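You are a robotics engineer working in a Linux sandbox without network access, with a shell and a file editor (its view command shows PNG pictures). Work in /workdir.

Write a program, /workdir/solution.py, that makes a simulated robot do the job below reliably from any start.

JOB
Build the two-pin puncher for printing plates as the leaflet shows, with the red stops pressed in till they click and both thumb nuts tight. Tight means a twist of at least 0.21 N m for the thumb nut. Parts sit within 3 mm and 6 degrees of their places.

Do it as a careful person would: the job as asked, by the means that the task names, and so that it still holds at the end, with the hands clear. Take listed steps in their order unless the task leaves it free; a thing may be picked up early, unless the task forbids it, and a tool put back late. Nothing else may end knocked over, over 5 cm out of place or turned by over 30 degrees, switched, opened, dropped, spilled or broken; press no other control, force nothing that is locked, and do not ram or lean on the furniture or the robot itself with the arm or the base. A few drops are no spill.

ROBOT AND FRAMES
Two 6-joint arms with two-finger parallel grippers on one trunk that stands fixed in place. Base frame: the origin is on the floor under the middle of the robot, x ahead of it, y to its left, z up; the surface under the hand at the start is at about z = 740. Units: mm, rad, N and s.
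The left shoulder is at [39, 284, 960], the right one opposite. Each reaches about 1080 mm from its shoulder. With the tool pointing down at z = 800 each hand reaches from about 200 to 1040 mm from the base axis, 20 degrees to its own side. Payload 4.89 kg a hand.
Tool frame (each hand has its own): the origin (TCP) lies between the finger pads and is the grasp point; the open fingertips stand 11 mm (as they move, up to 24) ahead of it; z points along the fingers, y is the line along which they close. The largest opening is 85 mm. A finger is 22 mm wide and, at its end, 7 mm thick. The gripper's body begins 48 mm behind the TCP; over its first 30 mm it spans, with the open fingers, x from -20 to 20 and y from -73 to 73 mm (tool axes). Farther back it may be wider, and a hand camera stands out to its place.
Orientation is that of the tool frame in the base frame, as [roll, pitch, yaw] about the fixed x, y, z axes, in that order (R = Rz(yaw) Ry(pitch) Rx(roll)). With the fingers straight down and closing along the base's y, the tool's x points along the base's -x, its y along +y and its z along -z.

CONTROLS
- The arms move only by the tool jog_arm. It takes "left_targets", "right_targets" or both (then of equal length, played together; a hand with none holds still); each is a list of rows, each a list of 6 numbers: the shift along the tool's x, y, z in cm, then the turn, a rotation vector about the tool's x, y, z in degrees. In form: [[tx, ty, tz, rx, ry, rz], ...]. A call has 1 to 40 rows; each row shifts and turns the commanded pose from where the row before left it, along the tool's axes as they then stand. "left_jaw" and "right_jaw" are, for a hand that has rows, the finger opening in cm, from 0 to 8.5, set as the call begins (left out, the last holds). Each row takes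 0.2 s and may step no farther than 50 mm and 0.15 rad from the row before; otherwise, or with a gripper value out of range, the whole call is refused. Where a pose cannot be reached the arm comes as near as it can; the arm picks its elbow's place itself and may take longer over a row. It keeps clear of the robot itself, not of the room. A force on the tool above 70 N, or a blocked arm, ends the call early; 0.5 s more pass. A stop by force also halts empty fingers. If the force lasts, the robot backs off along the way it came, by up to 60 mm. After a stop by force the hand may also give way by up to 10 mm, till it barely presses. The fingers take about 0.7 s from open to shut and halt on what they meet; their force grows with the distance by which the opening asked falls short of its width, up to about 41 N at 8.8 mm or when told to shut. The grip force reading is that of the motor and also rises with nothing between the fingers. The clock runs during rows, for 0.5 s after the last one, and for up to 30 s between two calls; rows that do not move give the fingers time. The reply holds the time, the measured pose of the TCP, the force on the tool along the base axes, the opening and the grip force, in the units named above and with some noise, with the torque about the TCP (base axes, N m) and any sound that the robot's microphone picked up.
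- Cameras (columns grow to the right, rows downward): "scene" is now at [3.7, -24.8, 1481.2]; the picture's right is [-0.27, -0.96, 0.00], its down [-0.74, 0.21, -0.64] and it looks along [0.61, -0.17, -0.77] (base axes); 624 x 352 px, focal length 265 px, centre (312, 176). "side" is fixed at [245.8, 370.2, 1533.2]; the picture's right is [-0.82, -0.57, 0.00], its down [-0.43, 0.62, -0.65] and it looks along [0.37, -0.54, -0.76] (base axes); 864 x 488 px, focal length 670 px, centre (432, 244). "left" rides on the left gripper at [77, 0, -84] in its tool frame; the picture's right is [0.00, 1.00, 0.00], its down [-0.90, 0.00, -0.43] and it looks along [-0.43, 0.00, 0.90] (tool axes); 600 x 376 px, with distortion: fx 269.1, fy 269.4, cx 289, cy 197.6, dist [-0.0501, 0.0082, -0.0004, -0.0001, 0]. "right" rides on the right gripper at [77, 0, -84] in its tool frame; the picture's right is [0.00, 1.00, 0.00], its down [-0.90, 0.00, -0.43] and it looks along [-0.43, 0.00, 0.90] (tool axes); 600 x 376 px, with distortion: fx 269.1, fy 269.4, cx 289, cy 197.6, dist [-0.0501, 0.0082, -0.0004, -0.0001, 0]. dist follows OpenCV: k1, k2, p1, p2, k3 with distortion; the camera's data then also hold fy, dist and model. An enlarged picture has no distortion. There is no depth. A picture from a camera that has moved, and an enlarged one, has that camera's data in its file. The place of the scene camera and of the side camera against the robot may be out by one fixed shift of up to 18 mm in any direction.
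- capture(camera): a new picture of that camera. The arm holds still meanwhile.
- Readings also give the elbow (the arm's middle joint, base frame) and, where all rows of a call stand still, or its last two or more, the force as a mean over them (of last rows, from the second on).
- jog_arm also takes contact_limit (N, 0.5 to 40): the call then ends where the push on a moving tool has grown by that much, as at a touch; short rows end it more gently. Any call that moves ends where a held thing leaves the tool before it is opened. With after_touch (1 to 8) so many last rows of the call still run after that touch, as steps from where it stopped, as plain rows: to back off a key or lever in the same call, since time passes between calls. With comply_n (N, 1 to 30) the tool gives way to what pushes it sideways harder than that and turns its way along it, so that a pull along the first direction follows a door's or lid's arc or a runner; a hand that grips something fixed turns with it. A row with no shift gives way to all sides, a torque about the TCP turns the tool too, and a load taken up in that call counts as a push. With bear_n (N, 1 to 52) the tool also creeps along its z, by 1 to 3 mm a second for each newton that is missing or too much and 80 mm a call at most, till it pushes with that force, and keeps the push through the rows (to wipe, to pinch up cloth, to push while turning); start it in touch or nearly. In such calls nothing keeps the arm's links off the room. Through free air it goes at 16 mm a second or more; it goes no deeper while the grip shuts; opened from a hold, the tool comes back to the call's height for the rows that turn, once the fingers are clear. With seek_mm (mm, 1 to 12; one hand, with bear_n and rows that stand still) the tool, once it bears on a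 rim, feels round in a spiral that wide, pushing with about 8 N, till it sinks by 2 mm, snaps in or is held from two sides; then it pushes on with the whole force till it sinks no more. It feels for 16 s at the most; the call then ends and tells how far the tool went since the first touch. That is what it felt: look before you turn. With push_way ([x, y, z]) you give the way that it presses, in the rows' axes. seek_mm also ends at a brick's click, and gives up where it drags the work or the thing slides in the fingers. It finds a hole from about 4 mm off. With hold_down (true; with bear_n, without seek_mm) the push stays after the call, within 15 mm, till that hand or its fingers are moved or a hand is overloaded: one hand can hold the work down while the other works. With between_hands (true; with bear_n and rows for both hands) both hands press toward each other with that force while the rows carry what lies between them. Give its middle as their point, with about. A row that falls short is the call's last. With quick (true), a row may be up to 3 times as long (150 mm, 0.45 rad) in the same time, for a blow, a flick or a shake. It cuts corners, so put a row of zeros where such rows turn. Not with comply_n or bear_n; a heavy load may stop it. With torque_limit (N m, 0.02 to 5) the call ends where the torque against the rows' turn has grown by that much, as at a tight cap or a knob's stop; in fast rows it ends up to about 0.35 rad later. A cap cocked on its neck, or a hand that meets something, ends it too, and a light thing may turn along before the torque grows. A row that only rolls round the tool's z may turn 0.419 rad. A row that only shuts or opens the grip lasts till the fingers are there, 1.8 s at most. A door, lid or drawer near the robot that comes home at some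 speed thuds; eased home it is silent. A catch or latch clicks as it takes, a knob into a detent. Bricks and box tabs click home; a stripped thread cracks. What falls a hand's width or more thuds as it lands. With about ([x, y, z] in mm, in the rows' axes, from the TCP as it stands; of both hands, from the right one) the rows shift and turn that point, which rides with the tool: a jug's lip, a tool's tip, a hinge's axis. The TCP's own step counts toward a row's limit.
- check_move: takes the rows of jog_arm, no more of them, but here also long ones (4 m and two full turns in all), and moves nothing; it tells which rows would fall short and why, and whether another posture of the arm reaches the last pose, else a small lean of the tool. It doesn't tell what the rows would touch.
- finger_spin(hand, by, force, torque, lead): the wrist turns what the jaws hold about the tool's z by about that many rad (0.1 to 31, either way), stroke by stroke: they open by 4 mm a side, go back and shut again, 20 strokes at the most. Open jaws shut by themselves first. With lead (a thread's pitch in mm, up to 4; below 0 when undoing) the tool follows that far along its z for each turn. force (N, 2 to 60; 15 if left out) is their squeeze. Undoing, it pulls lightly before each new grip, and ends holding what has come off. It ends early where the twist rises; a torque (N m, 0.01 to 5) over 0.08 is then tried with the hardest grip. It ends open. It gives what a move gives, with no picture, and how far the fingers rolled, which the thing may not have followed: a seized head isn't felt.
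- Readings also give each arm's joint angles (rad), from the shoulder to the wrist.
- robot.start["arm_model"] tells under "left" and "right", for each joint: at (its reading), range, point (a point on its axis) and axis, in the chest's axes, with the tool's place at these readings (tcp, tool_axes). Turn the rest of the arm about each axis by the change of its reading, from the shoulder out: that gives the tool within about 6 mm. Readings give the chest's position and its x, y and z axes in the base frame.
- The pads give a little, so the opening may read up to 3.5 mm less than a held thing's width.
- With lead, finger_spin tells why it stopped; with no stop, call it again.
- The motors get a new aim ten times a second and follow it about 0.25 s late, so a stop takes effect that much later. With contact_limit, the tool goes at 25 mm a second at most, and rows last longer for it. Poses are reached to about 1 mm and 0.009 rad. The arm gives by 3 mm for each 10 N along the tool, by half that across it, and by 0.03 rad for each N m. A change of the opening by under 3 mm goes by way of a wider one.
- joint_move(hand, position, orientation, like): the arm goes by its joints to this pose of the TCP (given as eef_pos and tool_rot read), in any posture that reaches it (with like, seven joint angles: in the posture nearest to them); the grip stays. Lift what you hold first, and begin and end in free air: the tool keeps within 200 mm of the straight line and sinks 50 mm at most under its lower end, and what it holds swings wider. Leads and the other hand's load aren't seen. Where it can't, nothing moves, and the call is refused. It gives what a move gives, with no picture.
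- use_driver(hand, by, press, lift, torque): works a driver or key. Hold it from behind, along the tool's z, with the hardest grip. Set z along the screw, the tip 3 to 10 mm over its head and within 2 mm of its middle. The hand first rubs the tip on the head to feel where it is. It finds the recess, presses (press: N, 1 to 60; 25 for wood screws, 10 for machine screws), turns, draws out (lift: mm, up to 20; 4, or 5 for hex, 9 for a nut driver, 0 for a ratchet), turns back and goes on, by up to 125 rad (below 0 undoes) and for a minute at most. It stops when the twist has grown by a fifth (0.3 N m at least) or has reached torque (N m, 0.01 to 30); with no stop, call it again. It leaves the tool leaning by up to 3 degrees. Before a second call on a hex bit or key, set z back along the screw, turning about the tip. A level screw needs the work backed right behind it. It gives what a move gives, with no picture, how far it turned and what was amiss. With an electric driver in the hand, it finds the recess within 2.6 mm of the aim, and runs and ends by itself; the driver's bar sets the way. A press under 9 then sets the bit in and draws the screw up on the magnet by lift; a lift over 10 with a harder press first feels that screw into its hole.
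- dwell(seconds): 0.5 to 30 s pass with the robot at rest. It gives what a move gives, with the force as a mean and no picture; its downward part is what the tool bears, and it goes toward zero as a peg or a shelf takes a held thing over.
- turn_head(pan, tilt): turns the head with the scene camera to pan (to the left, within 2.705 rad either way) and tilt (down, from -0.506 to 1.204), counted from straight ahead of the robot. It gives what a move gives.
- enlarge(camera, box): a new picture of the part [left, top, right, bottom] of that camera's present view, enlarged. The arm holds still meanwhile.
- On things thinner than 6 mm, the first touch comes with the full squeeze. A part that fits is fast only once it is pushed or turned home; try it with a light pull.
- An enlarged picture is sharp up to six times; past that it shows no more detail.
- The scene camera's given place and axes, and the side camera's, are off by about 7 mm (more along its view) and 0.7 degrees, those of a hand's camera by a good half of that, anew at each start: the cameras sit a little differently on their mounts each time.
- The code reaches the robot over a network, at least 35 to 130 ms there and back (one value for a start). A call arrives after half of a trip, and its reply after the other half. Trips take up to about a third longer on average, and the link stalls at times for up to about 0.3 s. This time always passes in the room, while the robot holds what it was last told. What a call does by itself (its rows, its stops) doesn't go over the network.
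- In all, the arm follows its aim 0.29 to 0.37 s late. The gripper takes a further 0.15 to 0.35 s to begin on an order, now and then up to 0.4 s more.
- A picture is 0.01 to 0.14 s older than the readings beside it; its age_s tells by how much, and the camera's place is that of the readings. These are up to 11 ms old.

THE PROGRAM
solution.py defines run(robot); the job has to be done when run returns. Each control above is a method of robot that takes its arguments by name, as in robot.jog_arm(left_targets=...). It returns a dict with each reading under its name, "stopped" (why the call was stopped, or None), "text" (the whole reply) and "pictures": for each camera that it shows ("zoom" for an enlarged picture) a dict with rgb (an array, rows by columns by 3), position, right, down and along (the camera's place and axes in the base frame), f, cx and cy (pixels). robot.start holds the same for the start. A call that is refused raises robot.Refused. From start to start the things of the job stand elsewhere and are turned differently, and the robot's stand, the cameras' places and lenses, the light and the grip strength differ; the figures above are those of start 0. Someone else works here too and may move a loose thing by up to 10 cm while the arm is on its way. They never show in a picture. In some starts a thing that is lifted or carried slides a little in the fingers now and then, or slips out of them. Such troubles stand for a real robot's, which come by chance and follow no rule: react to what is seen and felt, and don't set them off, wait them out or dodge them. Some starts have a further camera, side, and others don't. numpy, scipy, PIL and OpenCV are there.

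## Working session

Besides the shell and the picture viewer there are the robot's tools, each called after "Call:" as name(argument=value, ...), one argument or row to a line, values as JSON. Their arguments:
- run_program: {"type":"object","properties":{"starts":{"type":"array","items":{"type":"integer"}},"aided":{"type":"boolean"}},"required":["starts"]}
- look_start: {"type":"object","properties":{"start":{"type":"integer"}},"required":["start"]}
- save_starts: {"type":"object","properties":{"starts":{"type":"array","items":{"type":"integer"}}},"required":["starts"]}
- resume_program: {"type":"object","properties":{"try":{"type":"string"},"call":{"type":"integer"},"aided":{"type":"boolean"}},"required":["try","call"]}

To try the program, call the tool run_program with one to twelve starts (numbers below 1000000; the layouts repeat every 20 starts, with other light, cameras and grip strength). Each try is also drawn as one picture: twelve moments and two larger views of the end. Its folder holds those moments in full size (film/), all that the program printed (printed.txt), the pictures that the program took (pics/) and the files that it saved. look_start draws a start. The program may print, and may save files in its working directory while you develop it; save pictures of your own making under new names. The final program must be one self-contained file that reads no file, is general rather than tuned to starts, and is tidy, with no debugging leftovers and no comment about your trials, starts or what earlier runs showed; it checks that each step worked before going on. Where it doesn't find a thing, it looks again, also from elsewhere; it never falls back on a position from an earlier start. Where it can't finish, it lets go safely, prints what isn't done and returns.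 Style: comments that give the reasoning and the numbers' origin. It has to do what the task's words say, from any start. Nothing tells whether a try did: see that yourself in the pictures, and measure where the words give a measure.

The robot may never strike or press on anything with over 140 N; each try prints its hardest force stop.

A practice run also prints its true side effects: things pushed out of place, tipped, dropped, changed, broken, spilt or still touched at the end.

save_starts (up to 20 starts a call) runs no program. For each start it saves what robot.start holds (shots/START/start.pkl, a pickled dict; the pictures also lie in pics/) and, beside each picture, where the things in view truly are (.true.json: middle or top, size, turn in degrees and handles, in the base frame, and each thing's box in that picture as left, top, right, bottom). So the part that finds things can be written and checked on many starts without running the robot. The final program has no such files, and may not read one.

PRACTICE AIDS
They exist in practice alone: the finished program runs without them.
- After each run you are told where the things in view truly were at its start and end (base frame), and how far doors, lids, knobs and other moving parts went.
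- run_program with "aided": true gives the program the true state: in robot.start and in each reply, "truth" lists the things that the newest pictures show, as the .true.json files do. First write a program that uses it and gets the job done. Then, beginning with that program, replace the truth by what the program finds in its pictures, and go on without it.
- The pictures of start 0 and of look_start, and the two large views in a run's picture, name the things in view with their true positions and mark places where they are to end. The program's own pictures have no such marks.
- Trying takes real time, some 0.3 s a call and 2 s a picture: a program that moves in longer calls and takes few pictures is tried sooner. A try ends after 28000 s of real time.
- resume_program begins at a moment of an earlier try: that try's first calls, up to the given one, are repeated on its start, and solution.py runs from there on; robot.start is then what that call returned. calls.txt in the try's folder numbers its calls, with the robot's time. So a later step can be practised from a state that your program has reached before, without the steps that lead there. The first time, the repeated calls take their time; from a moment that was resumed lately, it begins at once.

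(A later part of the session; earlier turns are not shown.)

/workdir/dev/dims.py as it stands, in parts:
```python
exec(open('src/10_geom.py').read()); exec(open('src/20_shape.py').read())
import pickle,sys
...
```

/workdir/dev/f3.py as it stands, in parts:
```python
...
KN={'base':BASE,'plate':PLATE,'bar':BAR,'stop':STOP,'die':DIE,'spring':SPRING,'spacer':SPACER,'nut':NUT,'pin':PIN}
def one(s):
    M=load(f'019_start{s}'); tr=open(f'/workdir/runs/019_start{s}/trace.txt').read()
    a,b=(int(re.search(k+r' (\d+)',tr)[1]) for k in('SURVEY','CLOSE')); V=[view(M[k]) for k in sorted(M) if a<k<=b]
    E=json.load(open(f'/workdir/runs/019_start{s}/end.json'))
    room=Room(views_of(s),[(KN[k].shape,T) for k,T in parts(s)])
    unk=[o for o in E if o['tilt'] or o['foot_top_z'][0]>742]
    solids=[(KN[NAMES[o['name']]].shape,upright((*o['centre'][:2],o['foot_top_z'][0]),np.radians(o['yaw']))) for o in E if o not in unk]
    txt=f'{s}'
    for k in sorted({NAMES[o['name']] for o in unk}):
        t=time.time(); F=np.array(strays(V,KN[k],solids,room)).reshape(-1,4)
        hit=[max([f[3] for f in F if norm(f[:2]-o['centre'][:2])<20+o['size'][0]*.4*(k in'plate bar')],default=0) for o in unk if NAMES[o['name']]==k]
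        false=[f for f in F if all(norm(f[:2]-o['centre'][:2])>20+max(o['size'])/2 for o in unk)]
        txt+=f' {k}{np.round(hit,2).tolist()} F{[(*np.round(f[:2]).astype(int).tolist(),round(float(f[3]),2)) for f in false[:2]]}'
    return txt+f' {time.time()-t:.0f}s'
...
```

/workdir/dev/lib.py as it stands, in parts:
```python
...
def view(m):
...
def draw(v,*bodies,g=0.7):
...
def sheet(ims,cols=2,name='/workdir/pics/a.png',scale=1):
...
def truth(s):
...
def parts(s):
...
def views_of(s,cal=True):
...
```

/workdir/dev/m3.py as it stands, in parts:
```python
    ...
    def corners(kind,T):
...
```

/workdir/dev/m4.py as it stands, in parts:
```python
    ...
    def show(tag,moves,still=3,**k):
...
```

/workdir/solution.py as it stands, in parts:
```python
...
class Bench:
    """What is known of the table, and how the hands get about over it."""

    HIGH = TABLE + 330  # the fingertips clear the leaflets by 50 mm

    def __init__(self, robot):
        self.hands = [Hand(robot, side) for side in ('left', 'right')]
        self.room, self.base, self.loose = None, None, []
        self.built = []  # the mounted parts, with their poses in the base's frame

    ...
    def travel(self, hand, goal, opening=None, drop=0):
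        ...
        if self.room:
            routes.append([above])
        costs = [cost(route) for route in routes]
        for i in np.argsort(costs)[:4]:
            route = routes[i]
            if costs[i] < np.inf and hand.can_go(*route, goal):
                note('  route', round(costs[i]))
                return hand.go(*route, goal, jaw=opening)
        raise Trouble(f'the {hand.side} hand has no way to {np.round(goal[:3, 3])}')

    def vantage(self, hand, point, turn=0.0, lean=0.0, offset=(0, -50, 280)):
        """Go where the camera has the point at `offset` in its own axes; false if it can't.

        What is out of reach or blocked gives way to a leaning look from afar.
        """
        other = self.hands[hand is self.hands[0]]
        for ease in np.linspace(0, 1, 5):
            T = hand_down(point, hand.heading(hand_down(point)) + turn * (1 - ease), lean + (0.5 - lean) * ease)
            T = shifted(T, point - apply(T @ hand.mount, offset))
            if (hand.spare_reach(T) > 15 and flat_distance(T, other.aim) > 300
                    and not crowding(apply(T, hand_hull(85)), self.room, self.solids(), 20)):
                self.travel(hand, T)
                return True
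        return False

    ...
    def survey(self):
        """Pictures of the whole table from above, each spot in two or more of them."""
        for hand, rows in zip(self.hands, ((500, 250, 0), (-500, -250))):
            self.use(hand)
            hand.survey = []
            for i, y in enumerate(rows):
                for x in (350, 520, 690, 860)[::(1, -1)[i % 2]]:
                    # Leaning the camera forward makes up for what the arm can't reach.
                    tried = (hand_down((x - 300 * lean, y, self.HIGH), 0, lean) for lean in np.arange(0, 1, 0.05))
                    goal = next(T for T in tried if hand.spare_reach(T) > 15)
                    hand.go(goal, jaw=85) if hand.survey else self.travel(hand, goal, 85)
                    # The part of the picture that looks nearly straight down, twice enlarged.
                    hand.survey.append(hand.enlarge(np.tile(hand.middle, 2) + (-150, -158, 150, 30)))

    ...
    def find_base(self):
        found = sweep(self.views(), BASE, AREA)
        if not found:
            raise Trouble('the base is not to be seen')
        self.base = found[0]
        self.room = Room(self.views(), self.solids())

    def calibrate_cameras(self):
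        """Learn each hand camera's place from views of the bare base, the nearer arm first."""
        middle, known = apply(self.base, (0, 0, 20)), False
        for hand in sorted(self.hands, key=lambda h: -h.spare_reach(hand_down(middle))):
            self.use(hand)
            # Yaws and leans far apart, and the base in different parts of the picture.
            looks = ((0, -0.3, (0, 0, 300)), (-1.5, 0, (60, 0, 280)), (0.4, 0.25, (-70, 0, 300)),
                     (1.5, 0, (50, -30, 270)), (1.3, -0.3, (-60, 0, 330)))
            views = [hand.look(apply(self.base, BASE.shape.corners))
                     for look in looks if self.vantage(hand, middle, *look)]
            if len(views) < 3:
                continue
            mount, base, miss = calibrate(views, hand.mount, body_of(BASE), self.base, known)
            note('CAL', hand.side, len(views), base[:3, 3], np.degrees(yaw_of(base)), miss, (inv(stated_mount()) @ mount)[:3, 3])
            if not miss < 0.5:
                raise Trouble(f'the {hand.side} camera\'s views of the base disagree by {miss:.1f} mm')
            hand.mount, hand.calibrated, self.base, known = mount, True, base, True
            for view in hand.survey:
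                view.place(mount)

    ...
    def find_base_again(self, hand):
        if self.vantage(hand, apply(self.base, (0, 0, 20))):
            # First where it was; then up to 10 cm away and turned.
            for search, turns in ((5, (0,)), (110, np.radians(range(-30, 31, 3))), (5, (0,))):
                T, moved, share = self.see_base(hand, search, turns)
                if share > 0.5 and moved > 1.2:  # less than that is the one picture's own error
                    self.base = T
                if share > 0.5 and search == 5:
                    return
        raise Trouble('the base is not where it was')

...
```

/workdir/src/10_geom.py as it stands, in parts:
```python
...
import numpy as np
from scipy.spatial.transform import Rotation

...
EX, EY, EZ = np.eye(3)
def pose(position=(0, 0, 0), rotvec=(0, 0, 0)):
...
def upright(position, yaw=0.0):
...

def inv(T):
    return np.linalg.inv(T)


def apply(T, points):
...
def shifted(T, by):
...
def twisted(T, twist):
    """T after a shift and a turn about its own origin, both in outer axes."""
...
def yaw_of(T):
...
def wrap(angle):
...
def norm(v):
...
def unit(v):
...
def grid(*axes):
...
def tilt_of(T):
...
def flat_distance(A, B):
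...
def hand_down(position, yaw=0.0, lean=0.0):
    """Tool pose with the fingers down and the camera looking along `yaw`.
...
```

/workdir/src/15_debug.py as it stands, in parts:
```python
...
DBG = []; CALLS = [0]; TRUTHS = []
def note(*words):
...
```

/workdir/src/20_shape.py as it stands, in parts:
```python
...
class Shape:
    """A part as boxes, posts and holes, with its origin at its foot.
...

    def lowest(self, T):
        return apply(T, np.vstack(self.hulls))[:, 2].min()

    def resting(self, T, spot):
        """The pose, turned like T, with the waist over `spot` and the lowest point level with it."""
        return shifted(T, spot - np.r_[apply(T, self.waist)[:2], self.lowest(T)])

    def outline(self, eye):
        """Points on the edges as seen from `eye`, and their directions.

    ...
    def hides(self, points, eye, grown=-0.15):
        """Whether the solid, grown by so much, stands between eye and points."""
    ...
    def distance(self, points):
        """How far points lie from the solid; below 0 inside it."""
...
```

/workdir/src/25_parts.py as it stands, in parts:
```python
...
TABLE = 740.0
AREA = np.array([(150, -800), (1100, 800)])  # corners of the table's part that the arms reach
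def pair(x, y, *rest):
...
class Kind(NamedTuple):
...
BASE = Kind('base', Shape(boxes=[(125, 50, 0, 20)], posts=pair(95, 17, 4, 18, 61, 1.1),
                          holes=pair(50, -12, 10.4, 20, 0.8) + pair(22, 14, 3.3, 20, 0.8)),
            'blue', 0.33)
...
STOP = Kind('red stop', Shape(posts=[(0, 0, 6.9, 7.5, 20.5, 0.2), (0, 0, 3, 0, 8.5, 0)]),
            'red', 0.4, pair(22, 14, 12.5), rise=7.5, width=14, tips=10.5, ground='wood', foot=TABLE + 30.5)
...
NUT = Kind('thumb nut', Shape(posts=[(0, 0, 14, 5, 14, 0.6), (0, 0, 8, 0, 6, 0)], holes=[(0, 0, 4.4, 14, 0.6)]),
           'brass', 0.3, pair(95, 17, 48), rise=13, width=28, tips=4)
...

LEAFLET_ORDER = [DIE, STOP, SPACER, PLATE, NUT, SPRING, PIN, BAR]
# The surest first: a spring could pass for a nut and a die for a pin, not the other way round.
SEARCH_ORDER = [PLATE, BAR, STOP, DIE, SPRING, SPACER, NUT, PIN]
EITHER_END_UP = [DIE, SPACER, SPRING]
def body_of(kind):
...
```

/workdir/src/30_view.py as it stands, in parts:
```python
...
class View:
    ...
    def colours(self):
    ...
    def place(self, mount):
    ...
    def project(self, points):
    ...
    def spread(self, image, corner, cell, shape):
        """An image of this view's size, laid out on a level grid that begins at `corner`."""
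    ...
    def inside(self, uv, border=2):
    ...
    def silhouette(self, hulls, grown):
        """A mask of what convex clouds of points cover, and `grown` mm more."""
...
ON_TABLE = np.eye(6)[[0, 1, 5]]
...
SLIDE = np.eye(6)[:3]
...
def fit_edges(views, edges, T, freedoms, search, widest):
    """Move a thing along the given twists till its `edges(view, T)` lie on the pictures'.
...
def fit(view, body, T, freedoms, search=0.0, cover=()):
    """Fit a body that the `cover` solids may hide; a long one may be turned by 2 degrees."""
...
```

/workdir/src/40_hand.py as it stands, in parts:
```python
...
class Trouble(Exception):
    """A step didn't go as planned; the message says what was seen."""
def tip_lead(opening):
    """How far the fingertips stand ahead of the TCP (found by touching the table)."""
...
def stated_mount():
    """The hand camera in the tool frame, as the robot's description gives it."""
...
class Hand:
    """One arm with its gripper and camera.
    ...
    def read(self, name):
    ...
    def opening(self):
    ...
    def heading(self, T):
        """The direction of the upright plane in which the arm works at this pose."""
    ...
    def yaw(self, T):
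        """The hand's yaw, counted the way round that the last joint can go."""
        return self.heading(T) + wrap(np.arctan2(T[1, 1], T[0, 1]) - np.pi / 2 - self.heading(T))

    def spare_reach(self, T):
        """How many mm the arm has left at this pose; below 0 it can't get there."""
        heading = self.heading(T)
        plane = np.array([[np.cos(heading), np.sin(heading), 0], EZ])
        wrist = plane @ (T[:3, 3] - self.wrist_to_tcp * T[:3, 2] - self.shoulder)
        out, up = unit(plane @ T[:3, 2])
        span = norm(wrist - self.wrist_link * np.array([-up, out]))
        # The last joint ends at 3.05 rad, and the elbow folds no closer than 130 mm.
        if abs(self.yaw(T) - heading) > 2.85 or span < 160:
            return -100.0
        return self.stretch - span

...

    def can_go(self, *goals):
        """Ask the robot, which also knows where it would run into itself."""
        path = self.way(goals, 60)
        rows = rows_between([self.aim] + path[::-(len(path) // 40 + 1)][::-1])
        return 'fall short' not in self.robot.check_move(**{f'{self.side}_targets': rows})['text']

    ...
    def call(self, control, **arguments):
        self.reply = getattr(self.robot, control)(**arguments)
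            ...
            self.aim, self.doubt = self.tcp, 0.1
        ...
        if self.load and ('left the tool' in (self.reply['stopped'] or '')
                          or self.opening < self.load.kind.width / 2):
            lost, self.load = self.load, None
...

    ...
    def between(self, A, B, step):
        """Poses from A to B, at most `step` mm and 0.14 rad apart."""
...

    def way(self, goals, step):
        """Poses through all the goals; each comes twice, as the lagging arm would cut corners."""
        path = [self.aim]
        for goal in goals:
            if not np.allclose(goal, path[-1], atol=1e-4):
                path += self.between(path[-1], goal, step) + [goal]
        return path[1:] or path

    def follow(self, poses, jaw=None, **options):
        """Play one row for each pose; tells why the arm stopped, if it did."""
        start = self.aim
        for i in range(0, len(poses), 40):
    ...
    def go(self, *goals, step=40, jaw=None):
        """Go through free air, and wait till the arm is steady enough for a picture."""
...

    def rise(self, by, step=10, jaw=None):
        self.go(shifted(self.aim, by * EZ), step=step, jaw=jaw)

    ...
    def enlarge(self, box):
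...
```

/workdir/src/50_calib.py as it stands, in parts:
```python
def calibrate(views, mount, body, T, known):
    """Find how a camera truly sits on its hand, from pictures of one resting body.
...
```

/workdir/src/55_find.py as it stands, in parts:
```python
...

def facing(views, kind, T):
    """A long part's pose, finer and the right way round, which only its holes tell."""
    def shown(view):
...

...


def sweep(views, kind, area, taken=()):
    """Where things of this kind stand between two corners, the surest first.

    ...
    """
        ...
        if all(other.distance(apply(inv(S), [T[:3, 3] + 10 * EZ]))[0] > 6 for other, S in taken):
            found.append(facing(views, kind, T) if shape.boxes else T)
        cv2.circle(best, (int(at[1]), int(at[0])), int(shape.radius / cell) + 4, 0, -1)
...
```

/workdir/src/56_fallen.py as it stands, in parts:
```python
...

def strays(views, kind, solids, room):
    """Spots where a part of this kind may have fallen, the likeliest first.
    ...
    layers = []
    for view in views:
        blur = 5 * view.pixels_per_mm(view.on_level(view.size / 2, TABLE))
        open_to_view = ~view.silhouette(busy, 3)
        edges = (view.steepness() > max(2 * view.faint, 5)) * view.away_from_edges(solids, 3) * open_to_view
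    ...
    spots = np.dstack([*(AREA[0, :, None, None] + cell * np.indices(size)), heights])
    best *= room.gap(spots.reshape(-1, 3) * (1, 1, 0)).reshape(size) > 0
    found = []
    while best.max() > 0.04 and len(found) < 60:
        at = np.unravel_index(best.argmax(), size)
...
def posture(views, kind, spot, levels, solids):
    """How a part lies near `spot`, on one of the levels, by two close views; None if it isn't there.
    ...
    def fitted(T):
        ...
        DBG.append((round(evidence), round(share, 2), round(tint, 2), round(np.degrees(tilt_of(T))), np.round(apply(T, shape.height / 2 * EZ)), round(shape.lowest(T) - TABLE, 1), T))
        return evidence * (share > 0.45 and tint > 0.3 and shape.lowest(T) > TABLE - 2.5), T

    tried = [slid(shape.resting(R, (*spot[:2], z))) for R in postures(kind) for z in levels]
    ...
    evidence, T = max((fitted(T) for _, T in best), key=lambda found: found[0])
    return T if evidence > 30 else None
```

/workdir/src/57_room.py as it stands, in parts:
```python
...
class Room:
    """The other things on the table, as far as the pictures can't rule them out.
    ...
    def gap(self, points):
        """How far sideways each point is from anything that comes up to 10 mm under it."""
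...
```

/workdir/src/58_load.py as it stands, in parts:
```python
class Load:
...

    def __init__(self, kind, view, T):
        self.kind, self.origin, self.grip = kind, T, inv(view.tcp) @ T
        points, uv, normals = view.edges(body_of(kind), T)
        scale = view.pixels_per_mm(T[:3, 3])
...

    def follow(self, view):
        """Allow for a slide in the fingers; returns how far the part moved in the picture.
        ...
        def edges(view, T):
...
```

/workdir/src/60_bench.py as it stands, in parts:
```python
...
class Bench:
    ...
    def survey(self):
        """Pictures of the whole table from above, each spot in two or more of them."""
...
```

```bash
cd /workdir && python3 - <<'E'
def sub(f,a,b):
    s=open(f).read(); assert a in s,(f,a); open(f,'w').write(s.replace(a,b,1))
f='src/56_fallen.py'
sub(f,"def strays(views, kind, solids, room):","def strays(views, kind, solids, others):")
sub(f,"    for view in views:\n        blur","    for view, other in zip(views, others):\n        blur")
sub(f,"~view.silhouette(busy, 3)","~view.silhouette(busy, 3) & (cv2.dilate(np.uint8(other), None, iterations=8) == 0)")
sub(f,"    best *= room.gap(spots.reshape(-1, 3) * (1, 1, 0)).reshape(size) > 0\n","")
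sub('dev/f3.py',"room=Room(views_of(s),[(KN[k].shape,T) for k,T in parts(s)])","room=[cv2.morphologyEx(np.uint8(~v.colours['table']&~v.silhouette([apply(T,KN[k].shape.corners) for k,T in parts(s)],5)),cv2.MORPH_OPEN,None) for v in views_of(s)]")
E
python3 dev/f3.py
```

```text
0 die[0.7, 0.85] F[(758, -196, 0.37), (738, -140, 0.33)] nut[0.74] F[(754, -200, 0.28), (738, -140, 0.26)] pin[0.75, 0.81] F[(758, -196, 0.37), (738, -140, 0.33)] spacer[1.0] F[(758, -196, 0.37), (738, -140, 0.33)] spring[0.93] F[(754, -200, 0.28), (738, -140, 0.26)] stop[0.55, 0.56] F[(618, -36, 0.08), (554, -184, 0.05)] 2s
2 bar[1.04] F[(486, 12, 0.23), (614, 20, 0.22)] die[0.87, 0.52] F[(578, -52, 0.21), (562, -72, 0.16)] nut[0.81] F[(714, 176, 0.18), (710, 136, 0.18)] pin[0.59, 0.79] F[(578, -52, 0.21), (562, -72, 0.16)] spring[0.86] F[(714, 176, 0.18), (710, 136, 0.18)] stop[0.66, 0.5] F[(606, 132, 0.06), (706, 132, 0.05)] 2s
3 bar[1.02] F[(574, -100, 0.5), (594, -128, 0.25)] die[0.85] F[(766, 260, 0.05), (770, 220, 0.05)] nut[0.98, 0.94] F[(770, 260, 0.16), (774, 220, 0.15)] pin[0.77, 0.89] F[(766, 260, 0.05), (770, 220, 0.05)] plate[1.05] F[(766, 260, 0.05), (770, 220, 0.05)] stop[0.69, 0.76] F[(766, 260, 0.05), (770, 220, 0.05)] 2s
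9 bar[0.86] F[(630, -28, 0.34), (582, -152, 0.29)] die[0.89] F[(738, -92, 0.21), (770, -76, 0.16)] pin[0.74, 0.71] F[(738, -92, 0.21), (770, -76, 0.16)] spring[0.63, 0.7] F[(738, -92, 0.18), (706, 176, 0.15)] stop[0.07, 0.78] F[] 2s
10 die[0.94, 0.74] F[(514, 500, 0.24), (522, 704, 0.14)] nut[0.4, 0.72] F[(698, 108, 0.1), (450, 64, 0.07)] pin[0.7, 0.72] F[(514, 500, 0.24), (522, 704, 0.14)] plate[1.05] F[(514, 500, 0.24), (522, 704, 0.14)] spacer[0.96, 1.0] F[(514, 500, 0.24), (522, 704, 0.14)] spring[0.93, 0.94] F[(698, 108, 0.1), (450, 64, 0.07)] stop[0.75, 0.68] F[(518, 508, 0.05), (514, 480, 0.05)] 1s
16 die[0.84, 0.35] F[(1022, -484, 0.21), (410, -240, 0.2)] nut[0.94] F[(790, 180, 0.2), (778, 220, 0.17)] pin[0.75, 0.43] F[(1022, -484, 0.21), (410, -240, 0.2)] plate[1.05] F[(1022, -484, 0.21), (410, -240, 0.2)] spacer[0.93] F[(1022, -484, 0.21), (410, -240, 0.2)] spring[0.68] F[(790, 180, 0.2), (778, 220, 0.17)] stop[0.5, 0.63] F[(778, 220, 0.05), (790, 180, 0.05)] 1s
```

```bash
cd /workdir && cat > dev/f4.py <<'E'
exec(open('/workdir/dev/lib.py').read())
from multiprocessing import Pool
BLOCK=Kind('block',Shape(boxes=[(80,20,0,38)],holes=pair(20,0,3.3,38,0)+pair(60,0,3.3,38,0)),'wood',0.1)
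def one(s):
    V=views_of(s); t=[t for t in truth(s) if t['name']=='pin block'][0]; X=upright((*t['centre'][:2],740),np.radians(t['yaw'])); out=f'{s}'
    for least in (0.2,0.3,0.4,0.5):
        F=sweep(V,BLOCK._replace(least=least),AREA)
        out+=f' {len(F)}'
        if least==0.2: out+=' '+str([(round(float(flat_distance(T,X)),1),round(float(np.degrees(wrap(2*(yaw_of(T)-yaw_of(X))))/2))) for T in F])
    v=min(V,key=lambda v:norm(v.project(X[:3,3])-v.size/2)); u=v.project(X[:3,3]+38*EZ)
    return out,cv2.getRectSubPix(draw(v,(body_of(BLOCK),X)),(300,300),tuple(u)),t['size']
cv2.setNumThreads(1)
with Pool(2) as p: R=p.map(one,range(20),1)
print(' | '.join(r[0] for r in R),R[0][2]); sheet([r[1] for r in R[:4]],4)
E
python3 dev/f4.py
```

```text
multiprocessing.pool.RemoteTraceback: 
"""
Traceback (most recent call last):
  File "/workdir/dev/f4.py", line 5, in one
    V=views_of(s); t=[t for t in truth(s) if t['name']=='pin block'][0]; X=upright((*t['centre'][:2],740),np.radians(t['yaw'])); out=f'{s}'
                     ~~~~~~~~~~~~~~~~~~~~~~~~~~~~~~~~~~~~~~~~~~~~~~~^^^
IndexError: list index out of range
"""

The above exception was the direct cause of the following exception:

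Traceback (most recent call last):
  File "/workdir/dev/f4.py", line 13, in <module>
    with Pool(2) as p: R=p.map(one,range(20),1)
                         ~~~~~^^^^^^^^^^^^^^^^^
IndexError: list index out of range
```

```bash
cd /workdir && python3 - <<'E'
s=open('dev/f4.py').read()
s=s.replace("t=[t for t in truth(s) if t['name']=='pin block'][0];","t=[t for m in survey(s) for t in (m['truth'] or []) if t['name']=='pin block'] or [t for t in truth(s) if t['name']=='pin block'] or [dict(centre=np.mean([T[:3,3] for k,T in parts(s) if k=='stop'],0),yaw=np.degrees([yaw_of(T) for k,T in parts(s) if k=='stop'][0]),size=0)]; t=t[0];")
open('dev/f4.py','w').write(s)
E
python3 dev/f4.py
```

```text
0 3 [(39.6, 0), (290.5, 0), (226.6, 1)] 1 0 0 | 1 4 [(202.2, -32), (56.8, 0), (156.4, -30), (38.5, -39)] 0 0 0 | 2 3 [(0.3, 0), (309.4, 3), (210.9, 15)] 1 0 0 | 3 3 [(0.5, 0), (270.0, -7), (204.8, -4)] 1 0 0 | 4 4 [(311.0, 4), (62.2, 1), (41.0, 1), (237.0, 3)] 0 0 0 | 5 3 [(1.1, 0), (289.6, 87), (239.2, 87)] 1 0 0 | 6 3 [(238.6, 77), (23.3, 0), (279.7, 77)] 0 0 0 | 7 4 [(41.3, 1), (61.6, 0), (284.7, 23), (176.9, 23)] 1 0 0 | 8 5 [(242.0, -32), (172.7, -28), (1.1, 0), (103.0, -16), (239.3, 64)] 0 0 0 | 9 4 [(0.8, 0), (212.2, 0), (97.6, 0), (173.3, -1)] 1 1 0 | 10 3 [(0.9, 0), (302.2, 10), (296.7, -78)] 1 0 0 | 11 3 [(288.4, 2), (3.3, -2), (218.6, 10)] 0 0 0 | 12 4 [(0.8, 1), (244.1, -29), (170.9, -29), (96.5, -6)] 0 0 0 | 13 3 [(0.8, 0), (279.3, -4), (242.2, 87)] 1 0 0 | 14 4 [(0.6, 0), (292.7, 9), (207.1, 8), (97.5, 0)] 1 0 0 | 15 3 [(330.3, 0), (0.6, 0), (240.7, 1)] 0 0 0 | 16 3 [(0.6, 0), (340.9, -18), (212.3, -17)] 1 0 0 | 17 3 [(0.5, 0), (323.2, -7), (207.7, -3)] 0 0 0 | 18 4 [(39.6, 0), (242.6, 2), (158.2, 6), (132.6, -71)] 1 0 0 | 19 4 [(39.3, 0), (249.2, 0), (131.7, 1), (136.1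, 0)] 0 0 0 0
```

```bash
cd /workdir && python3 - <<'E'
def sub(f,a,b):
    s=open(f).read(); assert a in s,(f,a); open(f,'w').write(s.replace(a,b,1))
f='src/55_find.py'
s=open(f).read(); i=s.index('def facing('); j=s.index('def sweep(')
s=s[:i]+'''def best_of(views, shape, poses):
    """Of a long thing's possible poses the one that its edges and holes bear out, made finer."""
    def shown(view):
        return view.inside(view.project(apply(poses[0], shape.outline(1e3 * EZ)[0]))).mean()

    best = sorted(views, key=shown)[::-1][:2]
    ways = [[fit(view, [(shape, np.eye(4))], T, ON_TABLE, 8) for view in best] for T in poses]
    return max(ways, key=lambda fits: sum(share for _, share in fits))[0][0]


'''+s[j:]
s=s.replace("facing(views, kind, T) if shape.boxes","best_of(views, shape, [T, T @ HALF_TURN]) if shape.boxes")
open(f,'w').write(s)
sub('src/10_geom.py','def inv(T):','HALF_TURN = upright((0, 0, 0), np.pi)\n\n\ndef inv(T):')
sub('src/25_parts.py','\nLEAFLET_ORDER','''# The wooden block in which the stops stand at first, with holes 40 mm apart.
BLOCK = Shape(boxes=[(80, 20, 0, 38)], holes=pair(20, 0, 3.3, 38, 0) + pair(60, 0, 3.3, 38, 0))

LEAFLET_ORDER''')
E
cat > dev/f4.py <<'E'
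exec(open('/workdir/dev/lib.py').read())
from multiprocessing import Pool
def one(s):
    V=views_of(s); a,b=[T[:3,3] for T in sweep(V,STOP,AREA)[:2]]
    M=upright((*(a+b)[:2]/2,740),np.arctan2(*(a-b)[1::-1])); T=best_of(V,BLOCK,[M@pose(x*EX) for x in (0,-40,40)])
    v=min(V,key=lambda v:norm(v.project(T[:3,3])-v.size/2)); u=v.project(T[:3,3]+38*EZ)
    return f"{s} {np.round((inv(M)@T)[:2,3]).tolist()}",cv2.getRectSubPix(draw(v,([(BLOCK,np.eye(4))],T)),(260,260),tuple(u))
cv2.setNumThreads(1)
with Pool(2) as p: R=p.map(one,range(20),1)
print(' | '.join(r[0] for r in R)); sheet([r[1] for r in R],5,scale=.9)
E
python3 dev/f4.py
```

```text
0 [-40.0, 1.0] | 1 [40.0, 1.0] | 2 [40.0, 1.0] | 3 [-40.0, -0.0] | 4 [-41.0, -1.0] | 5 [-40.0, -0.0] | 6 [40.0, -1.0] | 7 [-40.0, -1.0] | 8 [40.0, 1.0] | 9 [41.0, 0.0] | 10 [-39.0, -1.0] | 11 [41.0, 1.0] | 12 [-41.0, 0.0] | 13 [-41.0, 0.0] | 14 [40.0, 1.0] | 15 [-40.0, -2.0] | 16 [-41.0, -0.0] | 17 [-40.0, -0.0] | 18 [-40.0, -0.0] | 19 [-41.0, 1.0]
```

View /workdir/pics/a.png

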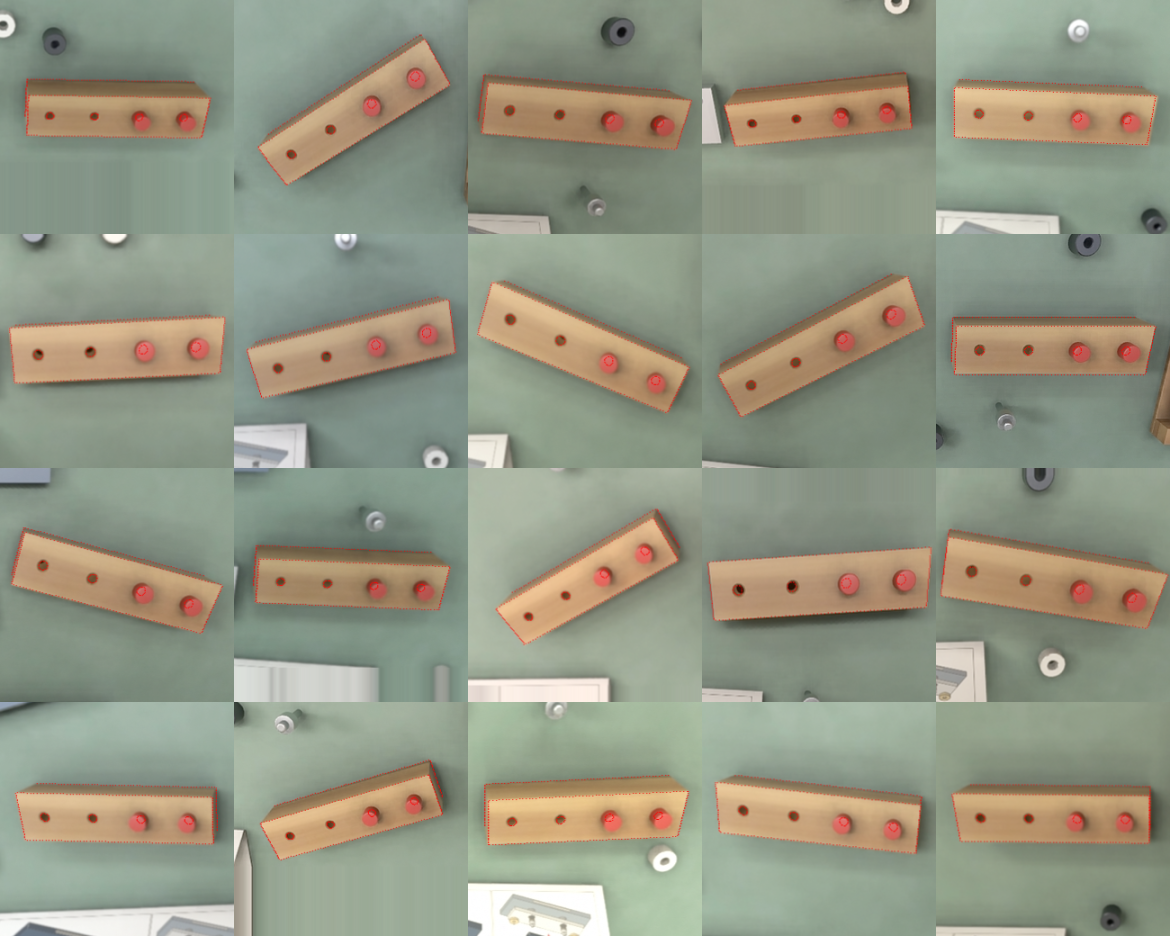

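```bash
cd /workdir && cp -r src src_018 && cat > src/57_room.py <<'E'

# --------------------------------------------------------- what is in the way

class Room:
    """The other things on the table, as far as the pictures can't rule them out.

    A ray that meets the table or a known part has gone through air, and things
    are solid from the table up. What no ray clears counts as 300 mm high, a
    little over the leaflets, which are the tallest things here.
    """

    CELL, LEVELS = 5.0, np.arange(10, 300, 10)

    def __init__(self, views, solids):
        size = tuple(((AREA[1] - AREA[0]) / self.CELL).astype(int))
        known = [apply(T, shape.corners) for shape, T in solids]
        self.clear = [cv2.erode(np.uint8(view.colours['table'] | view.silhouette(known, 5)), None) for view in views]
        free = np.zeros(size, bool)
        free[:int(150 / self.CELL)] = True  # the floor between robot and table
        self.gaps, self.tops = [], np.full(size, TABLE, np.float32)
        for level in self.LEVELS:
            for view, mask in zip(views, self.clear):
                free |= view.spread(mask, np.r_[AREA[0], TABLE + level], self.CELL, size) > 0.9
            self.gaps.append(self.distances(free))
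            self.tops[~free] = TABLE + level + 10
        self.gaps = np.array(self.gaps + [np.full(size, 1e3, np.float32)])

    def distances(self, free):
        return self.CELL * (cv2.distanceTransform(np.uint8(free), cv2.DIST_L2, 5) - 0.5)

    def cells(self, points):
        cells = np.round((points[..., :2] - AREA[0]) / self.CELL).astype(int)
        return tuple(np.clip(cells, 0, np.array(self.tops.shape) - 1).T)

    def gap(self, points):
        """How far sideways each point is from anything that comes up to 10 mm under it."""
        level = np.clip((points[:, 2] - TABLE) / 10 - 2, 0, len(self.LEVELS)).astype(int)
        return self.gaps[(level, *self.cells(points))]

    def ground(self, solids, margin):
        """A map of how high everything stands, the solids too, widened by `margin`."""
        ground = self.tops.copy()
        for hull in (apply(T, hull) for shape, T in solids for hull in shape.hulls):
            outline = cv2.convexHull(np.int32(np.transpose(self.cells(hull)[::-1])))
            ground = np.maximum(ground, cv2.fillConvexPoly(0 * ground, outline, float(hull[:, 2].max())))
        width = 2 * round(margin / self.CELL) + 1
        return cv2.dilate(ground, cv2.getStructuringElement(cv2.MORPH_ELLIPSE, (width, width)))

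    def large_things(self):
        """For each view, a mask of the other things that are too large to be a small part."""
        masks = []
        for clear in self.clear:
            _, labels, stats, _ = cv2.connectedComponentsWithStats(cv2.morphologyEx(1 - clear, cv2.MORPH_OPEN, None))
            masks.append((labels > 0) & (stats[:, cv2.CC_STAT_AREA] > 3000)[labels])
        return masks


@lru_cache
def hand_hull(opening):
    """Slices of points through the fingers, the gripper and the camera, in the tool frame.

    A finger is 7 mm thick at its end and 24 from 22 mm up, where its links begin.
    """
    lead, pad = tip_lead(opening), opening / 2
    slices = [(0, 11, pad, pad + thick, lead - back)
              for back, thick in ((0, 7), (11, 7), (22, 24), (33, 24), (45, 33), (58, 38))]
    slices += [(0, 20, 8, 73, -48), (0, 20, 8, 73, -65), (0, 40, 8, 60, -85), (0, 45, 8, 45, -120),
               (0, 50, 8, 50, -170), (85, 30, 4, 30, -65), (85, 30, 4, 30, -105)]
    return np.array([[(x + i * hx, side * y, z) for i in (-1, 0, 1) for side in (-1, 1)
                      for y in np.linspace(inner, outer, 4)] for x, hx, inner, outer, z in slices])


WRIST_JOINT = grid(np.linspace(-45, 45, 6), np.linspace(-45, 45, 4), [-45])  # the underside of its housing


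def outreach(hand, T, opening):
    """The slices of a hand at pose T, and those of the three joints of its wrist."""
    return np.vstack([apply(T, hand_hull(round(opening))), hand.wrist(T)[:, None] + WRIST_JOINT])


def tip_height(T, opening):
    return apply(T, hand_hull(round(opening))[0])[:, 2].min()


def crowding(slices, room, solids, margin):
    """A cost that grows as slices come nearer than `margin` to anything, and jumps at a touch."""
    points = slices.reshape(-1, 3)
    gap = room.gap(points)
    for shape, T in solids:
        if norm(points - T[:3, 3]).min() < shape.radius + shape.height + margin:
            gap = np.minimum(gap, shape.distance(apply(inv(T), points)))
    gap = gap.reshape(len(slices), -1).min(1)
    return (np.maximum(margin - gap, 0) ** 2 + 200 * (gap < 0.5)).sum()
E
python3 - <<'E'
def sub(f,a,b):
    s=open(f).read(); assert a in s,(f,a); open(f,'w').write(s.replace(a,b,1))
f='src/40_hand.py'
s=open(f).read(); i=s.index('    def spare_reach('); j=s.index('    def can_go(')
s=s[:i]+'''    def wrist(self, T):
        """Where the three joints of the wrist are at this pose, from the hand inward."""
        cos, sin = np.cos(self.heading(T)), np.sin(self.heading(T))
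        out, up = unit(np.array([T[0, 2] * cos + T[1, 2] * sin, T[2, 2]]))
        links = [self.wrist_to_tcp * T[:3, 2], self.wrist_link * np.array([-up * cos, -up * sin, out]),
                 self.wrist_aside * np.array([-sin, cos, 0])]
        return T[:3, 3] - np.cumsum(links, 0)

    def twist(self, T):
        return self.yaw(T) - self.heading(T)

    def spare_reach(self, T):
        """How many mm the arm has left at this pose; below 0 it can't get there."""
        span = norm(self.wrist(T)[2] - self.shoulder)
        # The last joint ends at 3.05 rad, and the elbow folds no closer than 130 mm.
        return self.stretch - span if abs(self.twist(T)) < 2.85 and span > 160 else -100.0

'''+s[j:]
i=s.index('    def way(self'); j=s.index('    def follow(')
s=s[:i]+'''    def way(self, goals, step):
        """Poses through all the goals, with a rest at sharp corners, which the lagging arm would cut."""
        path, going = [self.aim], np.zeros(3)
        for goal in goals:
            if not np.allclose(goal, path[-1], atol=1e-4):
                before, going = going, unit(goal[:3, 3] - path[-1][:3, 3])
                rests = 1 if before.any() and before @ going < 0.6 else 0
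                path += [path[-1]] * rests + self.between(path[-1], goal, step)
        return path[1:] + path[-1:]

'''+s[j:]
s=s.replace("or self.opening < self.load.kind.width / 2","or self.opening < self.load.width / 2")
s=s.replace('''    def rise(self, by, step=10, jaw=None):
        self.go(shifted(self.aim, by * EZ), step=step, jaw=jaw)''','''    def rise(self, by, step=5):
        self.go(shifted(self.aim, by * EZ), step=step)''')
s=s.replace('''        return self.heading(T) + wrap(np.arctan2(T[1, 1], T[0, 1]) - np.pi / 2 - self.heading(T))
''','''        return self.heading(T) + self.twist(T)
''').replace('''    def twist(self, T):
        return self.yaw(T) - self.heading(T)
''','''    def twist(self, T):
        return wrap(np.arctan2(T[1, 1], T[0, 1]) - np.pi / 2 - self.heading(T))
''')
open(f,'w').write(s)
f='src/58_load.py'
sub(f,'''    def __init__(self, kind, view, T):
        self.kind, self.origin, self.grip = kind, T, inv(view.tcp) @ T
''','''    def __init__(self, kind, width, view, T):
        self.kind, self.width, self.origin, self.grip = kind, width, T, inv(view.tcp) @ T
''')
sub(f,'''    def follow(self, view):''','''    def hull(self):
        """Points round the part, in the tool frame."""
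        low, high = self.kind.shape.corners[[0, -1]]
        return apply(self.grip, grid(*(np.linspace(a, b, int((b - a) / 20) + 2) for a, b in zip(low, high))))

    def follow(self, view):''')
f='src/56_fallen.py'
sub(f,"    found = []\n    while best.max() > 0.04 and len(found) < 60:","    found = []\n    while best.max() > 0.1 and len(found) < 12:")
sub(f,"""        return evidence * (share > 0.45 and tint > 0.3 and shape.lowest(T) > TABLE - 2.5), T
""","""        # Only a part that sits in a hole or on a stud can be inside another solid.
        points = apply(T, np.vstack(shape.hulls))
        sunk = any(other.distance(apply(inv(S), points)).min() < -2.5 for other, S in solids)
        return evidence * (share > 0.45 and tint > 0.3 and shape.lowest(T) > TABLE - 2.5) * (1 - 0.4 * sunk), T
""")
sub(f,"    return T if evidence > 30 else None\n",'''    return at_rest(kind, T, solids) if evidence > 45 else None


def at_rest(kind, T, solids):
    """The pose put straight and on its floor, where it is that within the fit's error."""
    shape, waist, tilt = kind.shape, apply(T, kind.shape.waist), tilt_of(T)
    if kind in EITHER_END_UP and tilt > np.pi / 2:
        T, tilt = shape.flipped(T), np.pi - tilt
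    off = round(tilt / (np.pi / 2)) * np.pi / 2 - tilt
    if abs(off) < np.radians(1.5 if shape.boxes else 6):
        T = twisted(T, np.r_[0, 0, 0, off * unit(np.cross(EZ, T[:3, 2]))])
    floors = [TABLE] + [S[2, 3] + other.face for other, S in solids
                        if other.boxes and other.distance(apply(inv(S), [waist]))[0] < shape.height]
    T = shifted(T, waist - apply(T, shape.waist))
    drop = min((shape.lowest(T) - floor for floor in floors), key=abs)
    return shifted(T, -drop * EZ) if abs(drop) < 2.5 else T
''')
sub('src/20_shape.py',"    def lowest(self, T):\n        return apply(T, np.vstack(self.hulls))[:, 2].min()\n",'''    def lowest(self, T):
        return apply(T, np.vstack(self.hulls))[:, 2].min()

    def highest(self, T):
        return apply(T, np.vstack(self.hulls))[:, 2].max()

    def flipped(self, T):
        return T @ pose(self.height * EZ, np.pi * EX)
''')
E
cat > src/60_bench.py <<'E'


# ------------------------------------------------- the bench and its survey

class Part(NamedTuple):
    kind: Kind
    pose: np.ndarray


class Bench:
    """What is known of the table, and how the hands get about over it."""

    HIGH = TABLE + 335  # the fingertips clear the leaflets by 50 mm

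    def __init__(self, robot):
        self.hands = [Hand(robot, side) for side in ('left', 'right')]
        self.room = self.base = self.block = None
        self.others = None  # masks of what the first survey showed besides the parts
        self.loose = []
        self.built = []  # the mounted parts, with their poses in the base's frame
        self.askew = 0.0  # turns all close looks, so that a second search sees things anew

    def body(self, but=None):
        return body_of(BASE) + [(part.kind.shape, part.pose) for part in self.built if part is not but]

    def solids(self, but=None):
        solids = [(shape, self.base @ T) for shape, T in self.body(but)]
        solids += [(part.kind.shape, part.pose) for part in self.loose if part is not but]
        return solids if self.block is None else solids + [(BLOCK, self.block)]

    def wanted(self, kind):
        return len(kind.seats) - sum(part.kind is kind for part in self.built)

    def missing(self, kind):
        return self.wanted(kind) - sum(part.kind is kind for part in self.loose)

    # Getting about

    def parking(self, hand):
        """Out at the hand's own side, where the other has the whole table to itself."""
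        return hand_down((340, 640 * hand.outward, self.HIGH))

    def parked(self, hand):
        return flat_distance(hand.aim, self.parking(hand)) < 20

    def park(self, hand):
        if not self.parked(hand):
            self.travel(hand, self.parking(hand), 85)

    def use(self, hand):
        self.park(self.hands[hand is self.hands[0]])

    def route(self, hand, goal, opening, ground, bulge):
        """Poses that follow the ground to above the goal, in an arc that wide, and their cost.

        A held part is kept low and, where that is no great way round, over bare
        table: there a fall does no harm.
        """
        way = (goal - hand.aim)[:3, 3] * (1, 1, 0)
        path = [hand.aim] + hand.between(hand.aim, goal, 20 / (1 + 2 * abs(bulge) / max(norm(way), 1)))
        arc = bulge * np.sin(np.linspace(0, np.pi, len(path)))
        path = [shifted(T, aside * np.cross(EZ, unit(way))) for T, aside in zip(path, arc)]
        held = [apply(T, hand.load.hull() if hand.load else [(0, 0, 0)]) for T in path]
        lifts = []
        for T, load in zip(path, held):
            points = np.vstack([*outreach(hand, T, opening), load])
            lifts.append((ground[self.room.cells(points)] - points[:, 2]).max() + (14 if hand.load else 25))
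        straight = np.array([T[2, 3] for T in path])
        # Be up in good time before a thing, and stay up till past it.
        z = maximum_filter1d(straight + lifts, 3 if hand.load else 5)
        floor = slice(None, None, len(path) - 1 if hand.load else 1)
        z[floor] = np.maximum(z, straight)[floor]
        index = np.arange(len(z))
        z = (z - 30 * abs(index - index[:, None])).max(1)
        path = [shifted(T, up * EZ) for T, up in zip(path, z - straight)]
        if min(map(hand.spare_reach, path)) < min(5, hand.spare_reach(hand.aim) - 1):
            return np.inf, path
        cost = len(path) + abs(np.diff(np.r_[straight[0], z, straight[-1]])).sum() / 20
        if hand.load:
            cost += sum((load[:, 2].min() + up - TABLE) / 25 + (ground[self.room.cells(load)].max() > TABLE)
                        for load, up in zip(held, z - straight))
            return cost, path
        return cost, path[:-1:2] + path[-1:]

    def travel(self, hand, goal, opening=None):
        """Go to a pose by the best route that is clear, with the fingers at that opening."""
        if self.room is None:
            above = [shifted(T, max(0, self.HIGH - T[2, 3]) * EZ) for T in (hand.aim, goal)]
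            return hand.go(*above, goal, jaw=opening)
        far = flat_distance(hand.aim, goal)
        bulges = [b for b in (0, 30, -30, 60, -60, 100, -100, 160, -160) if abs(b) <= far / 2]
        # A narrow margin is for when the wide one would call for a great climb.
        routes = []
        for margin, penalty in ((20, 0), (10, 40), (5, 100)):
            if any(cost < penalty + far / 20 for cost, _ in routes):
                break
            ground = self.room.ground(self.solids(), margin)
            for bulge in bulges:
                cost, path = self.route(hand, goal, max(opening or 0, hand.opening), ground, bulge)
                routes.append((cost + penalty, path))
        for cost, path in sorted(routes, key=lambda route: route[0])[:5]:
            if cost < np.inf and hand.can_go(*path, goal):
                note('  route', round(cost), [round(T[2, 3] - TABLE) for T in path] if hand.load else '')
                return hand.go(*path, goal, step=25 if hand.load else 45, jaw=opening)
        raise Trouble(f'the {hand.side} hand has no way to {np.round(goal[:3, 3])}')

    def vantage(self, hand, point, turn=0.0, lean=0.0, offset=(0, -50, 280)):
        """Go where the camera has the point at `offset` in its own axes; false if it can't.

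        What is out of reach or blocked gives way to a leaning look from afar.
        """
        self.use(hand)
        other = self.hands[hand is self.hands[0]]
        for ease in np.linspace(0, 1, 5):
            yaw = hand.heading(hand_down(point)) + (turn + self.askew) * (1 - ease)
            T = hand_down(point, yaw, lean + (0.5 - lean) * ease)
            T = shifted(T, point - apply(T @ hand.mount, offset))
            if (hand.spare_reach(T) > 15 and flat_distance(T, other.aim) > 300
                    and not crowding(outreach(hand, T, 85), self.room, self.solids(), 20)):
                self.travel(hand, T, 85)
                return True
        return False

    def nearest_hands(self, point):
        return sorted(self.hands, key=lambda hand: -hand.spare_reach(hand_down(point)) - 1e3 * hand.calibrated)

    def two_views(self, point, radius):
        """Close pictures of a spot from the left and from the right."""
        far = np.clip(180 + radius, 215, 300)
        for hand in self.nearest_hands(point):
            looks = ((-0.8, -0.25, (40, -20, far)), (0.8, 0, (-40, -20, far)))
            views = [hand.look(point, radius + 40) for look in looks if self.vantage(hand, point, *look)]
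            if len(views) == 2:
                return views
        return None

    # Finding the base

    def survey(self):
        """Pictures of the whole table from above, each spot in two or more of them."""
        for hand, rows in zip(self.hands, ((500, 250, 0), (-500, -250))):
            self.use(hand)
            hand.survey = []
            for i, y in enumerate(rows):
                for x in (350, 520, 690, 860)[::(1, -1)[i % 2]]:
                    # Leaning the camera forward makes up for what the arm can't reach.
                    tried = (hand_down((x - 300 * lean, y, self.HIGH), 0, lean) for lean in np.arange(0, 1, 0.05))
                    goal = next(T for T in tried if hand.spare_reach(T) > 15)
                    hand.go(goal, jaw=85) if hand.survey else self.travel(hand, goal, 85)
                    # The part of the picture that looks nearly straight down, twice enlarged.
                    hand.survey.append(hand.enlarge(np.tile(hand.middle, 2) + (-150, -158, 150, 30)))

    def views(self):
        return [view for hand in self.hands for view in hand.survey]

    def map_room(self):
        self.room = Room(self.views(), self.solids())

    def find_base(self):
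        found = sweep(self.views(), BASE, AREA)
        if not found:
            raise Trouble('the base is not to be seen')
        self.base = found[0]

    def calibrate_cameras(self):
        """Learn each hand camera's place from views of the bare base, the nearer arm first."""
        middle, known = apply(self.base, (0, 0, 20)), False
        for hand in self.nearest_hands(middle):
            # Yaws and leans far apart, and the base in different parts of the picture.
            looks = ((0, -0.3, (0, 0, 300)), (-1.5, 0, (60, 0, 280)), (0.4, 0.25, (-70, 0, 300)),
                     (1.5, 0, (50, -30, 270)), (1.3, -0.3, (-60, 0, 330)))
            views = [hand.look(apply(self.base, BASE.shape.corners))
                     for look in looks if self.vantage(hand, middle, *look)]
            if len(views) < 3:
                continue
            mount, base, miss = calibrate(views, hand.mount, body_of(BASE), self.base, known)
            note('CAL', hand.side, len(views), base[:3, 3], np.degrees(yaw_of(base)), miss, (inv(stated_mount()) @ mount)[:3, 3])
            if not miss < 0.5:
                raise Trouble(f"the {hand.side} camera's views of the base disagree by {miss:.1f} mm")
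            hand.mount, hand.calibrated, self.base, known = mount, True, base, True
            for view in hand.survey:
                view.place(mount)

    def follow_base(self, hand):
        """The base lies loose: look where it was, and then up to 10 cm away and turned."""
        if self.vantage(hand, apply(self.base, (0, 0, 20))):
            for search, turns in ((5, [0]), (110, np.radians(range(-45, 46, 3))), (5, [0])):
                view = hand.look(apply(self.base, BASE.shape.corners), 8 + search)
                T, share = max((fit(view, self.body(), self.base @ upright((0, 0, 0), turn), ON_TABLE, search)
                                for turn in turns), key=lambda found: found[1])
                moved = norm(apply(T, NUT.seats) - apply(self.base, NUT.seats)).max()
                note('BASE', T[:3, 3] - self.base[:3, 3], 'moved', round(moved, 2), round(share, 2))
                if share > 0.5 and moved > 1.2:  # less than that is the one picture's own error
                    self.base = T
                if share > 0.5 and search == 5:
                    return
        raise Trouble('the base is not where it was')

    # Checking what is built

    def offset_of(self, part, views, up=0.0):
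        """How far a mounted part is seen from its seat; infinite if it isn't seen there."""
        seat, cover = self.base @ part.pose, self.solids(part)
        T, share = fit_edges(views, lambda view, S: view.edges(body_of(part.kind), S, cover),
                             shifted(seat, up * EZ), SLIDE, 4 if len(views) == 1 else 0, 2)
        note('PLACED', part.kind.name, (inv(seat) @ T)[:3, 3], round(share, 2))
        return (T - seat)[:3, 3] if share > 0.5 else np.full(3, np.inf)

    def check_built(self):
        """Strike off what a knock has thrown out of its seat; stops, nuts and covered parts are safe."""
        for part in list(self.built):
            core = apply(part.pose, part.kind.shape.core)
            covered = any(other.kind.shape.hides(apply(inv(other.pose), core), 1e5 * EZ).any()
                          for other in self.built if other is not part)
            if not covered and part.kind not in (STOP, NUT):
                views = self.two_views(apply(self.base @ part.pose, part.kind.shape.waist), part.kind.shape.radius)
                if views and norm(self.offset_of(part, views)) > 3:
                    self.built = [other for other in self.built if other is not part]

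    # Finding the loose parts

    def find_standing(self):
        """Find the parts that stand as at the start; after a mishap only those that haven't moved count."""
        before, self.loose = self.loose, []
        for kind in SEARCH_ORDER:
            for T in sweep(self.views(), kind, AREA, self.solids()) if self.wanted(kind) else []:
                same = any(part.kind is kind and norm((part.pose - T)[:3, 3]) < 4 and tilt_of(part.pose) < 0.1
                           for part in before)
                if self.missing(kind) and (same or self.others is None):
                    self.loose.append(Part(kind, T))
        stops = [part.pose[:3, 3] for part in self.loose if part.kind is STOP]
        if self.block is None and len(stops) == 2:
            T = upright((*np.mean(stops, 0)[:2], TABLE), np.arctan2(*(stops[0] - stops[1])[1::-1]))
            self.block = best_of(self.views(), BLOCK, [T @ pose(x * EX) for x in (0, -40, 40)])
        self.map_room()
        self.others = self.others or self.room.large_things()

    def find_stray(self, kind, near):
        """Look closely at the likeliest spots for a part that has fallen or been moved."""
        spots = strays(self.views(), kind, self.solids(), self.others)
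        spots.sort(key=lambda spot: norm(spot[:2] - near[:2]) / 1e3 - spot[3])
        note('STRAYS', kind.name, [np.round(s, 2).tolist() for s in spots[:4]])
        # It may also have dropped straight into its seat, where it would hardly show.
        for spot in [spot[:3] for spot in spots[:4]] + list(apply(self.base, self.free_seats(kind)) + kind.shape.waist):
            if self.examine(kind, spot):
                return True
        return False

    def examine(self, kind, spot):
        solids, radius = self.solids(), kind.shape.radius
        views = self.two_views(spot, radius + 20)
        # It lies on the table or on something that stands within its own reach.
        top = max([TABLE] + [shape.highest(T) for shape, T in solids
                             if shape.distance(apply(inv(T), [(*spot[:2], T[2, 3] + 5)]))[0] < radius + 20])
        T = views and posture(views, kind, spot, np.arange(TABLE, min(top, TABLE + 85) + 6, 10), solids)
        note('EXAMINE', kind.name, spot, None if T is None else (np.round(apply(T, kind.shape.height / 2 * EZ), 1), round(np.degrees(tilt_of(T)))), sorted([d[:4] for d in DBG])[-1:]); DBG.clear()
        if T is not None:
            self.loose.append(Part(kind, T))
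        return T is not None

    def free_seats(self, kind):
        return [seat for seat in kind.seats if not any(np.allclose(seat, part.pose[:3, 3]) for part in self.built)]

    def take_stock(self, near):
        """Find out where everything is, at the start or after a mishap `near` a point."""
        self.survey()
        if self.others is None:
            self.find_base()
            self.map_room()
            self.calibrate_cameras()
        else:
            self.map_room()
            self.follow_base(self.nearest_hands(self.base[:3, 3])[0])
            self.check_built()
        self.find_standing()
        note('TRUTH', list({(t['name'], tuple(t['centre']), t['tilt']) for v in TRUTHS[-20:] for t in v if t.get('tilt')})); TRUTHS.clear()
        for kind in SEARCH_ORDER:
            while self.missing(kind) and self.find_stray(kind, near):
                self.map_room()
        note('FOUND', [(p.kind.name, *np.round(p.pose[:2, 3]).astype(int).tolist()) for p in self.loose])
E
sed -i 's/^from scipy.spatial.transform import Rotation/from scipy.ndimage import maximum_filter1d\nfrom scipy.spatial.transform import Rotation/' src/10_geom.py
```

```text
(no output)
```

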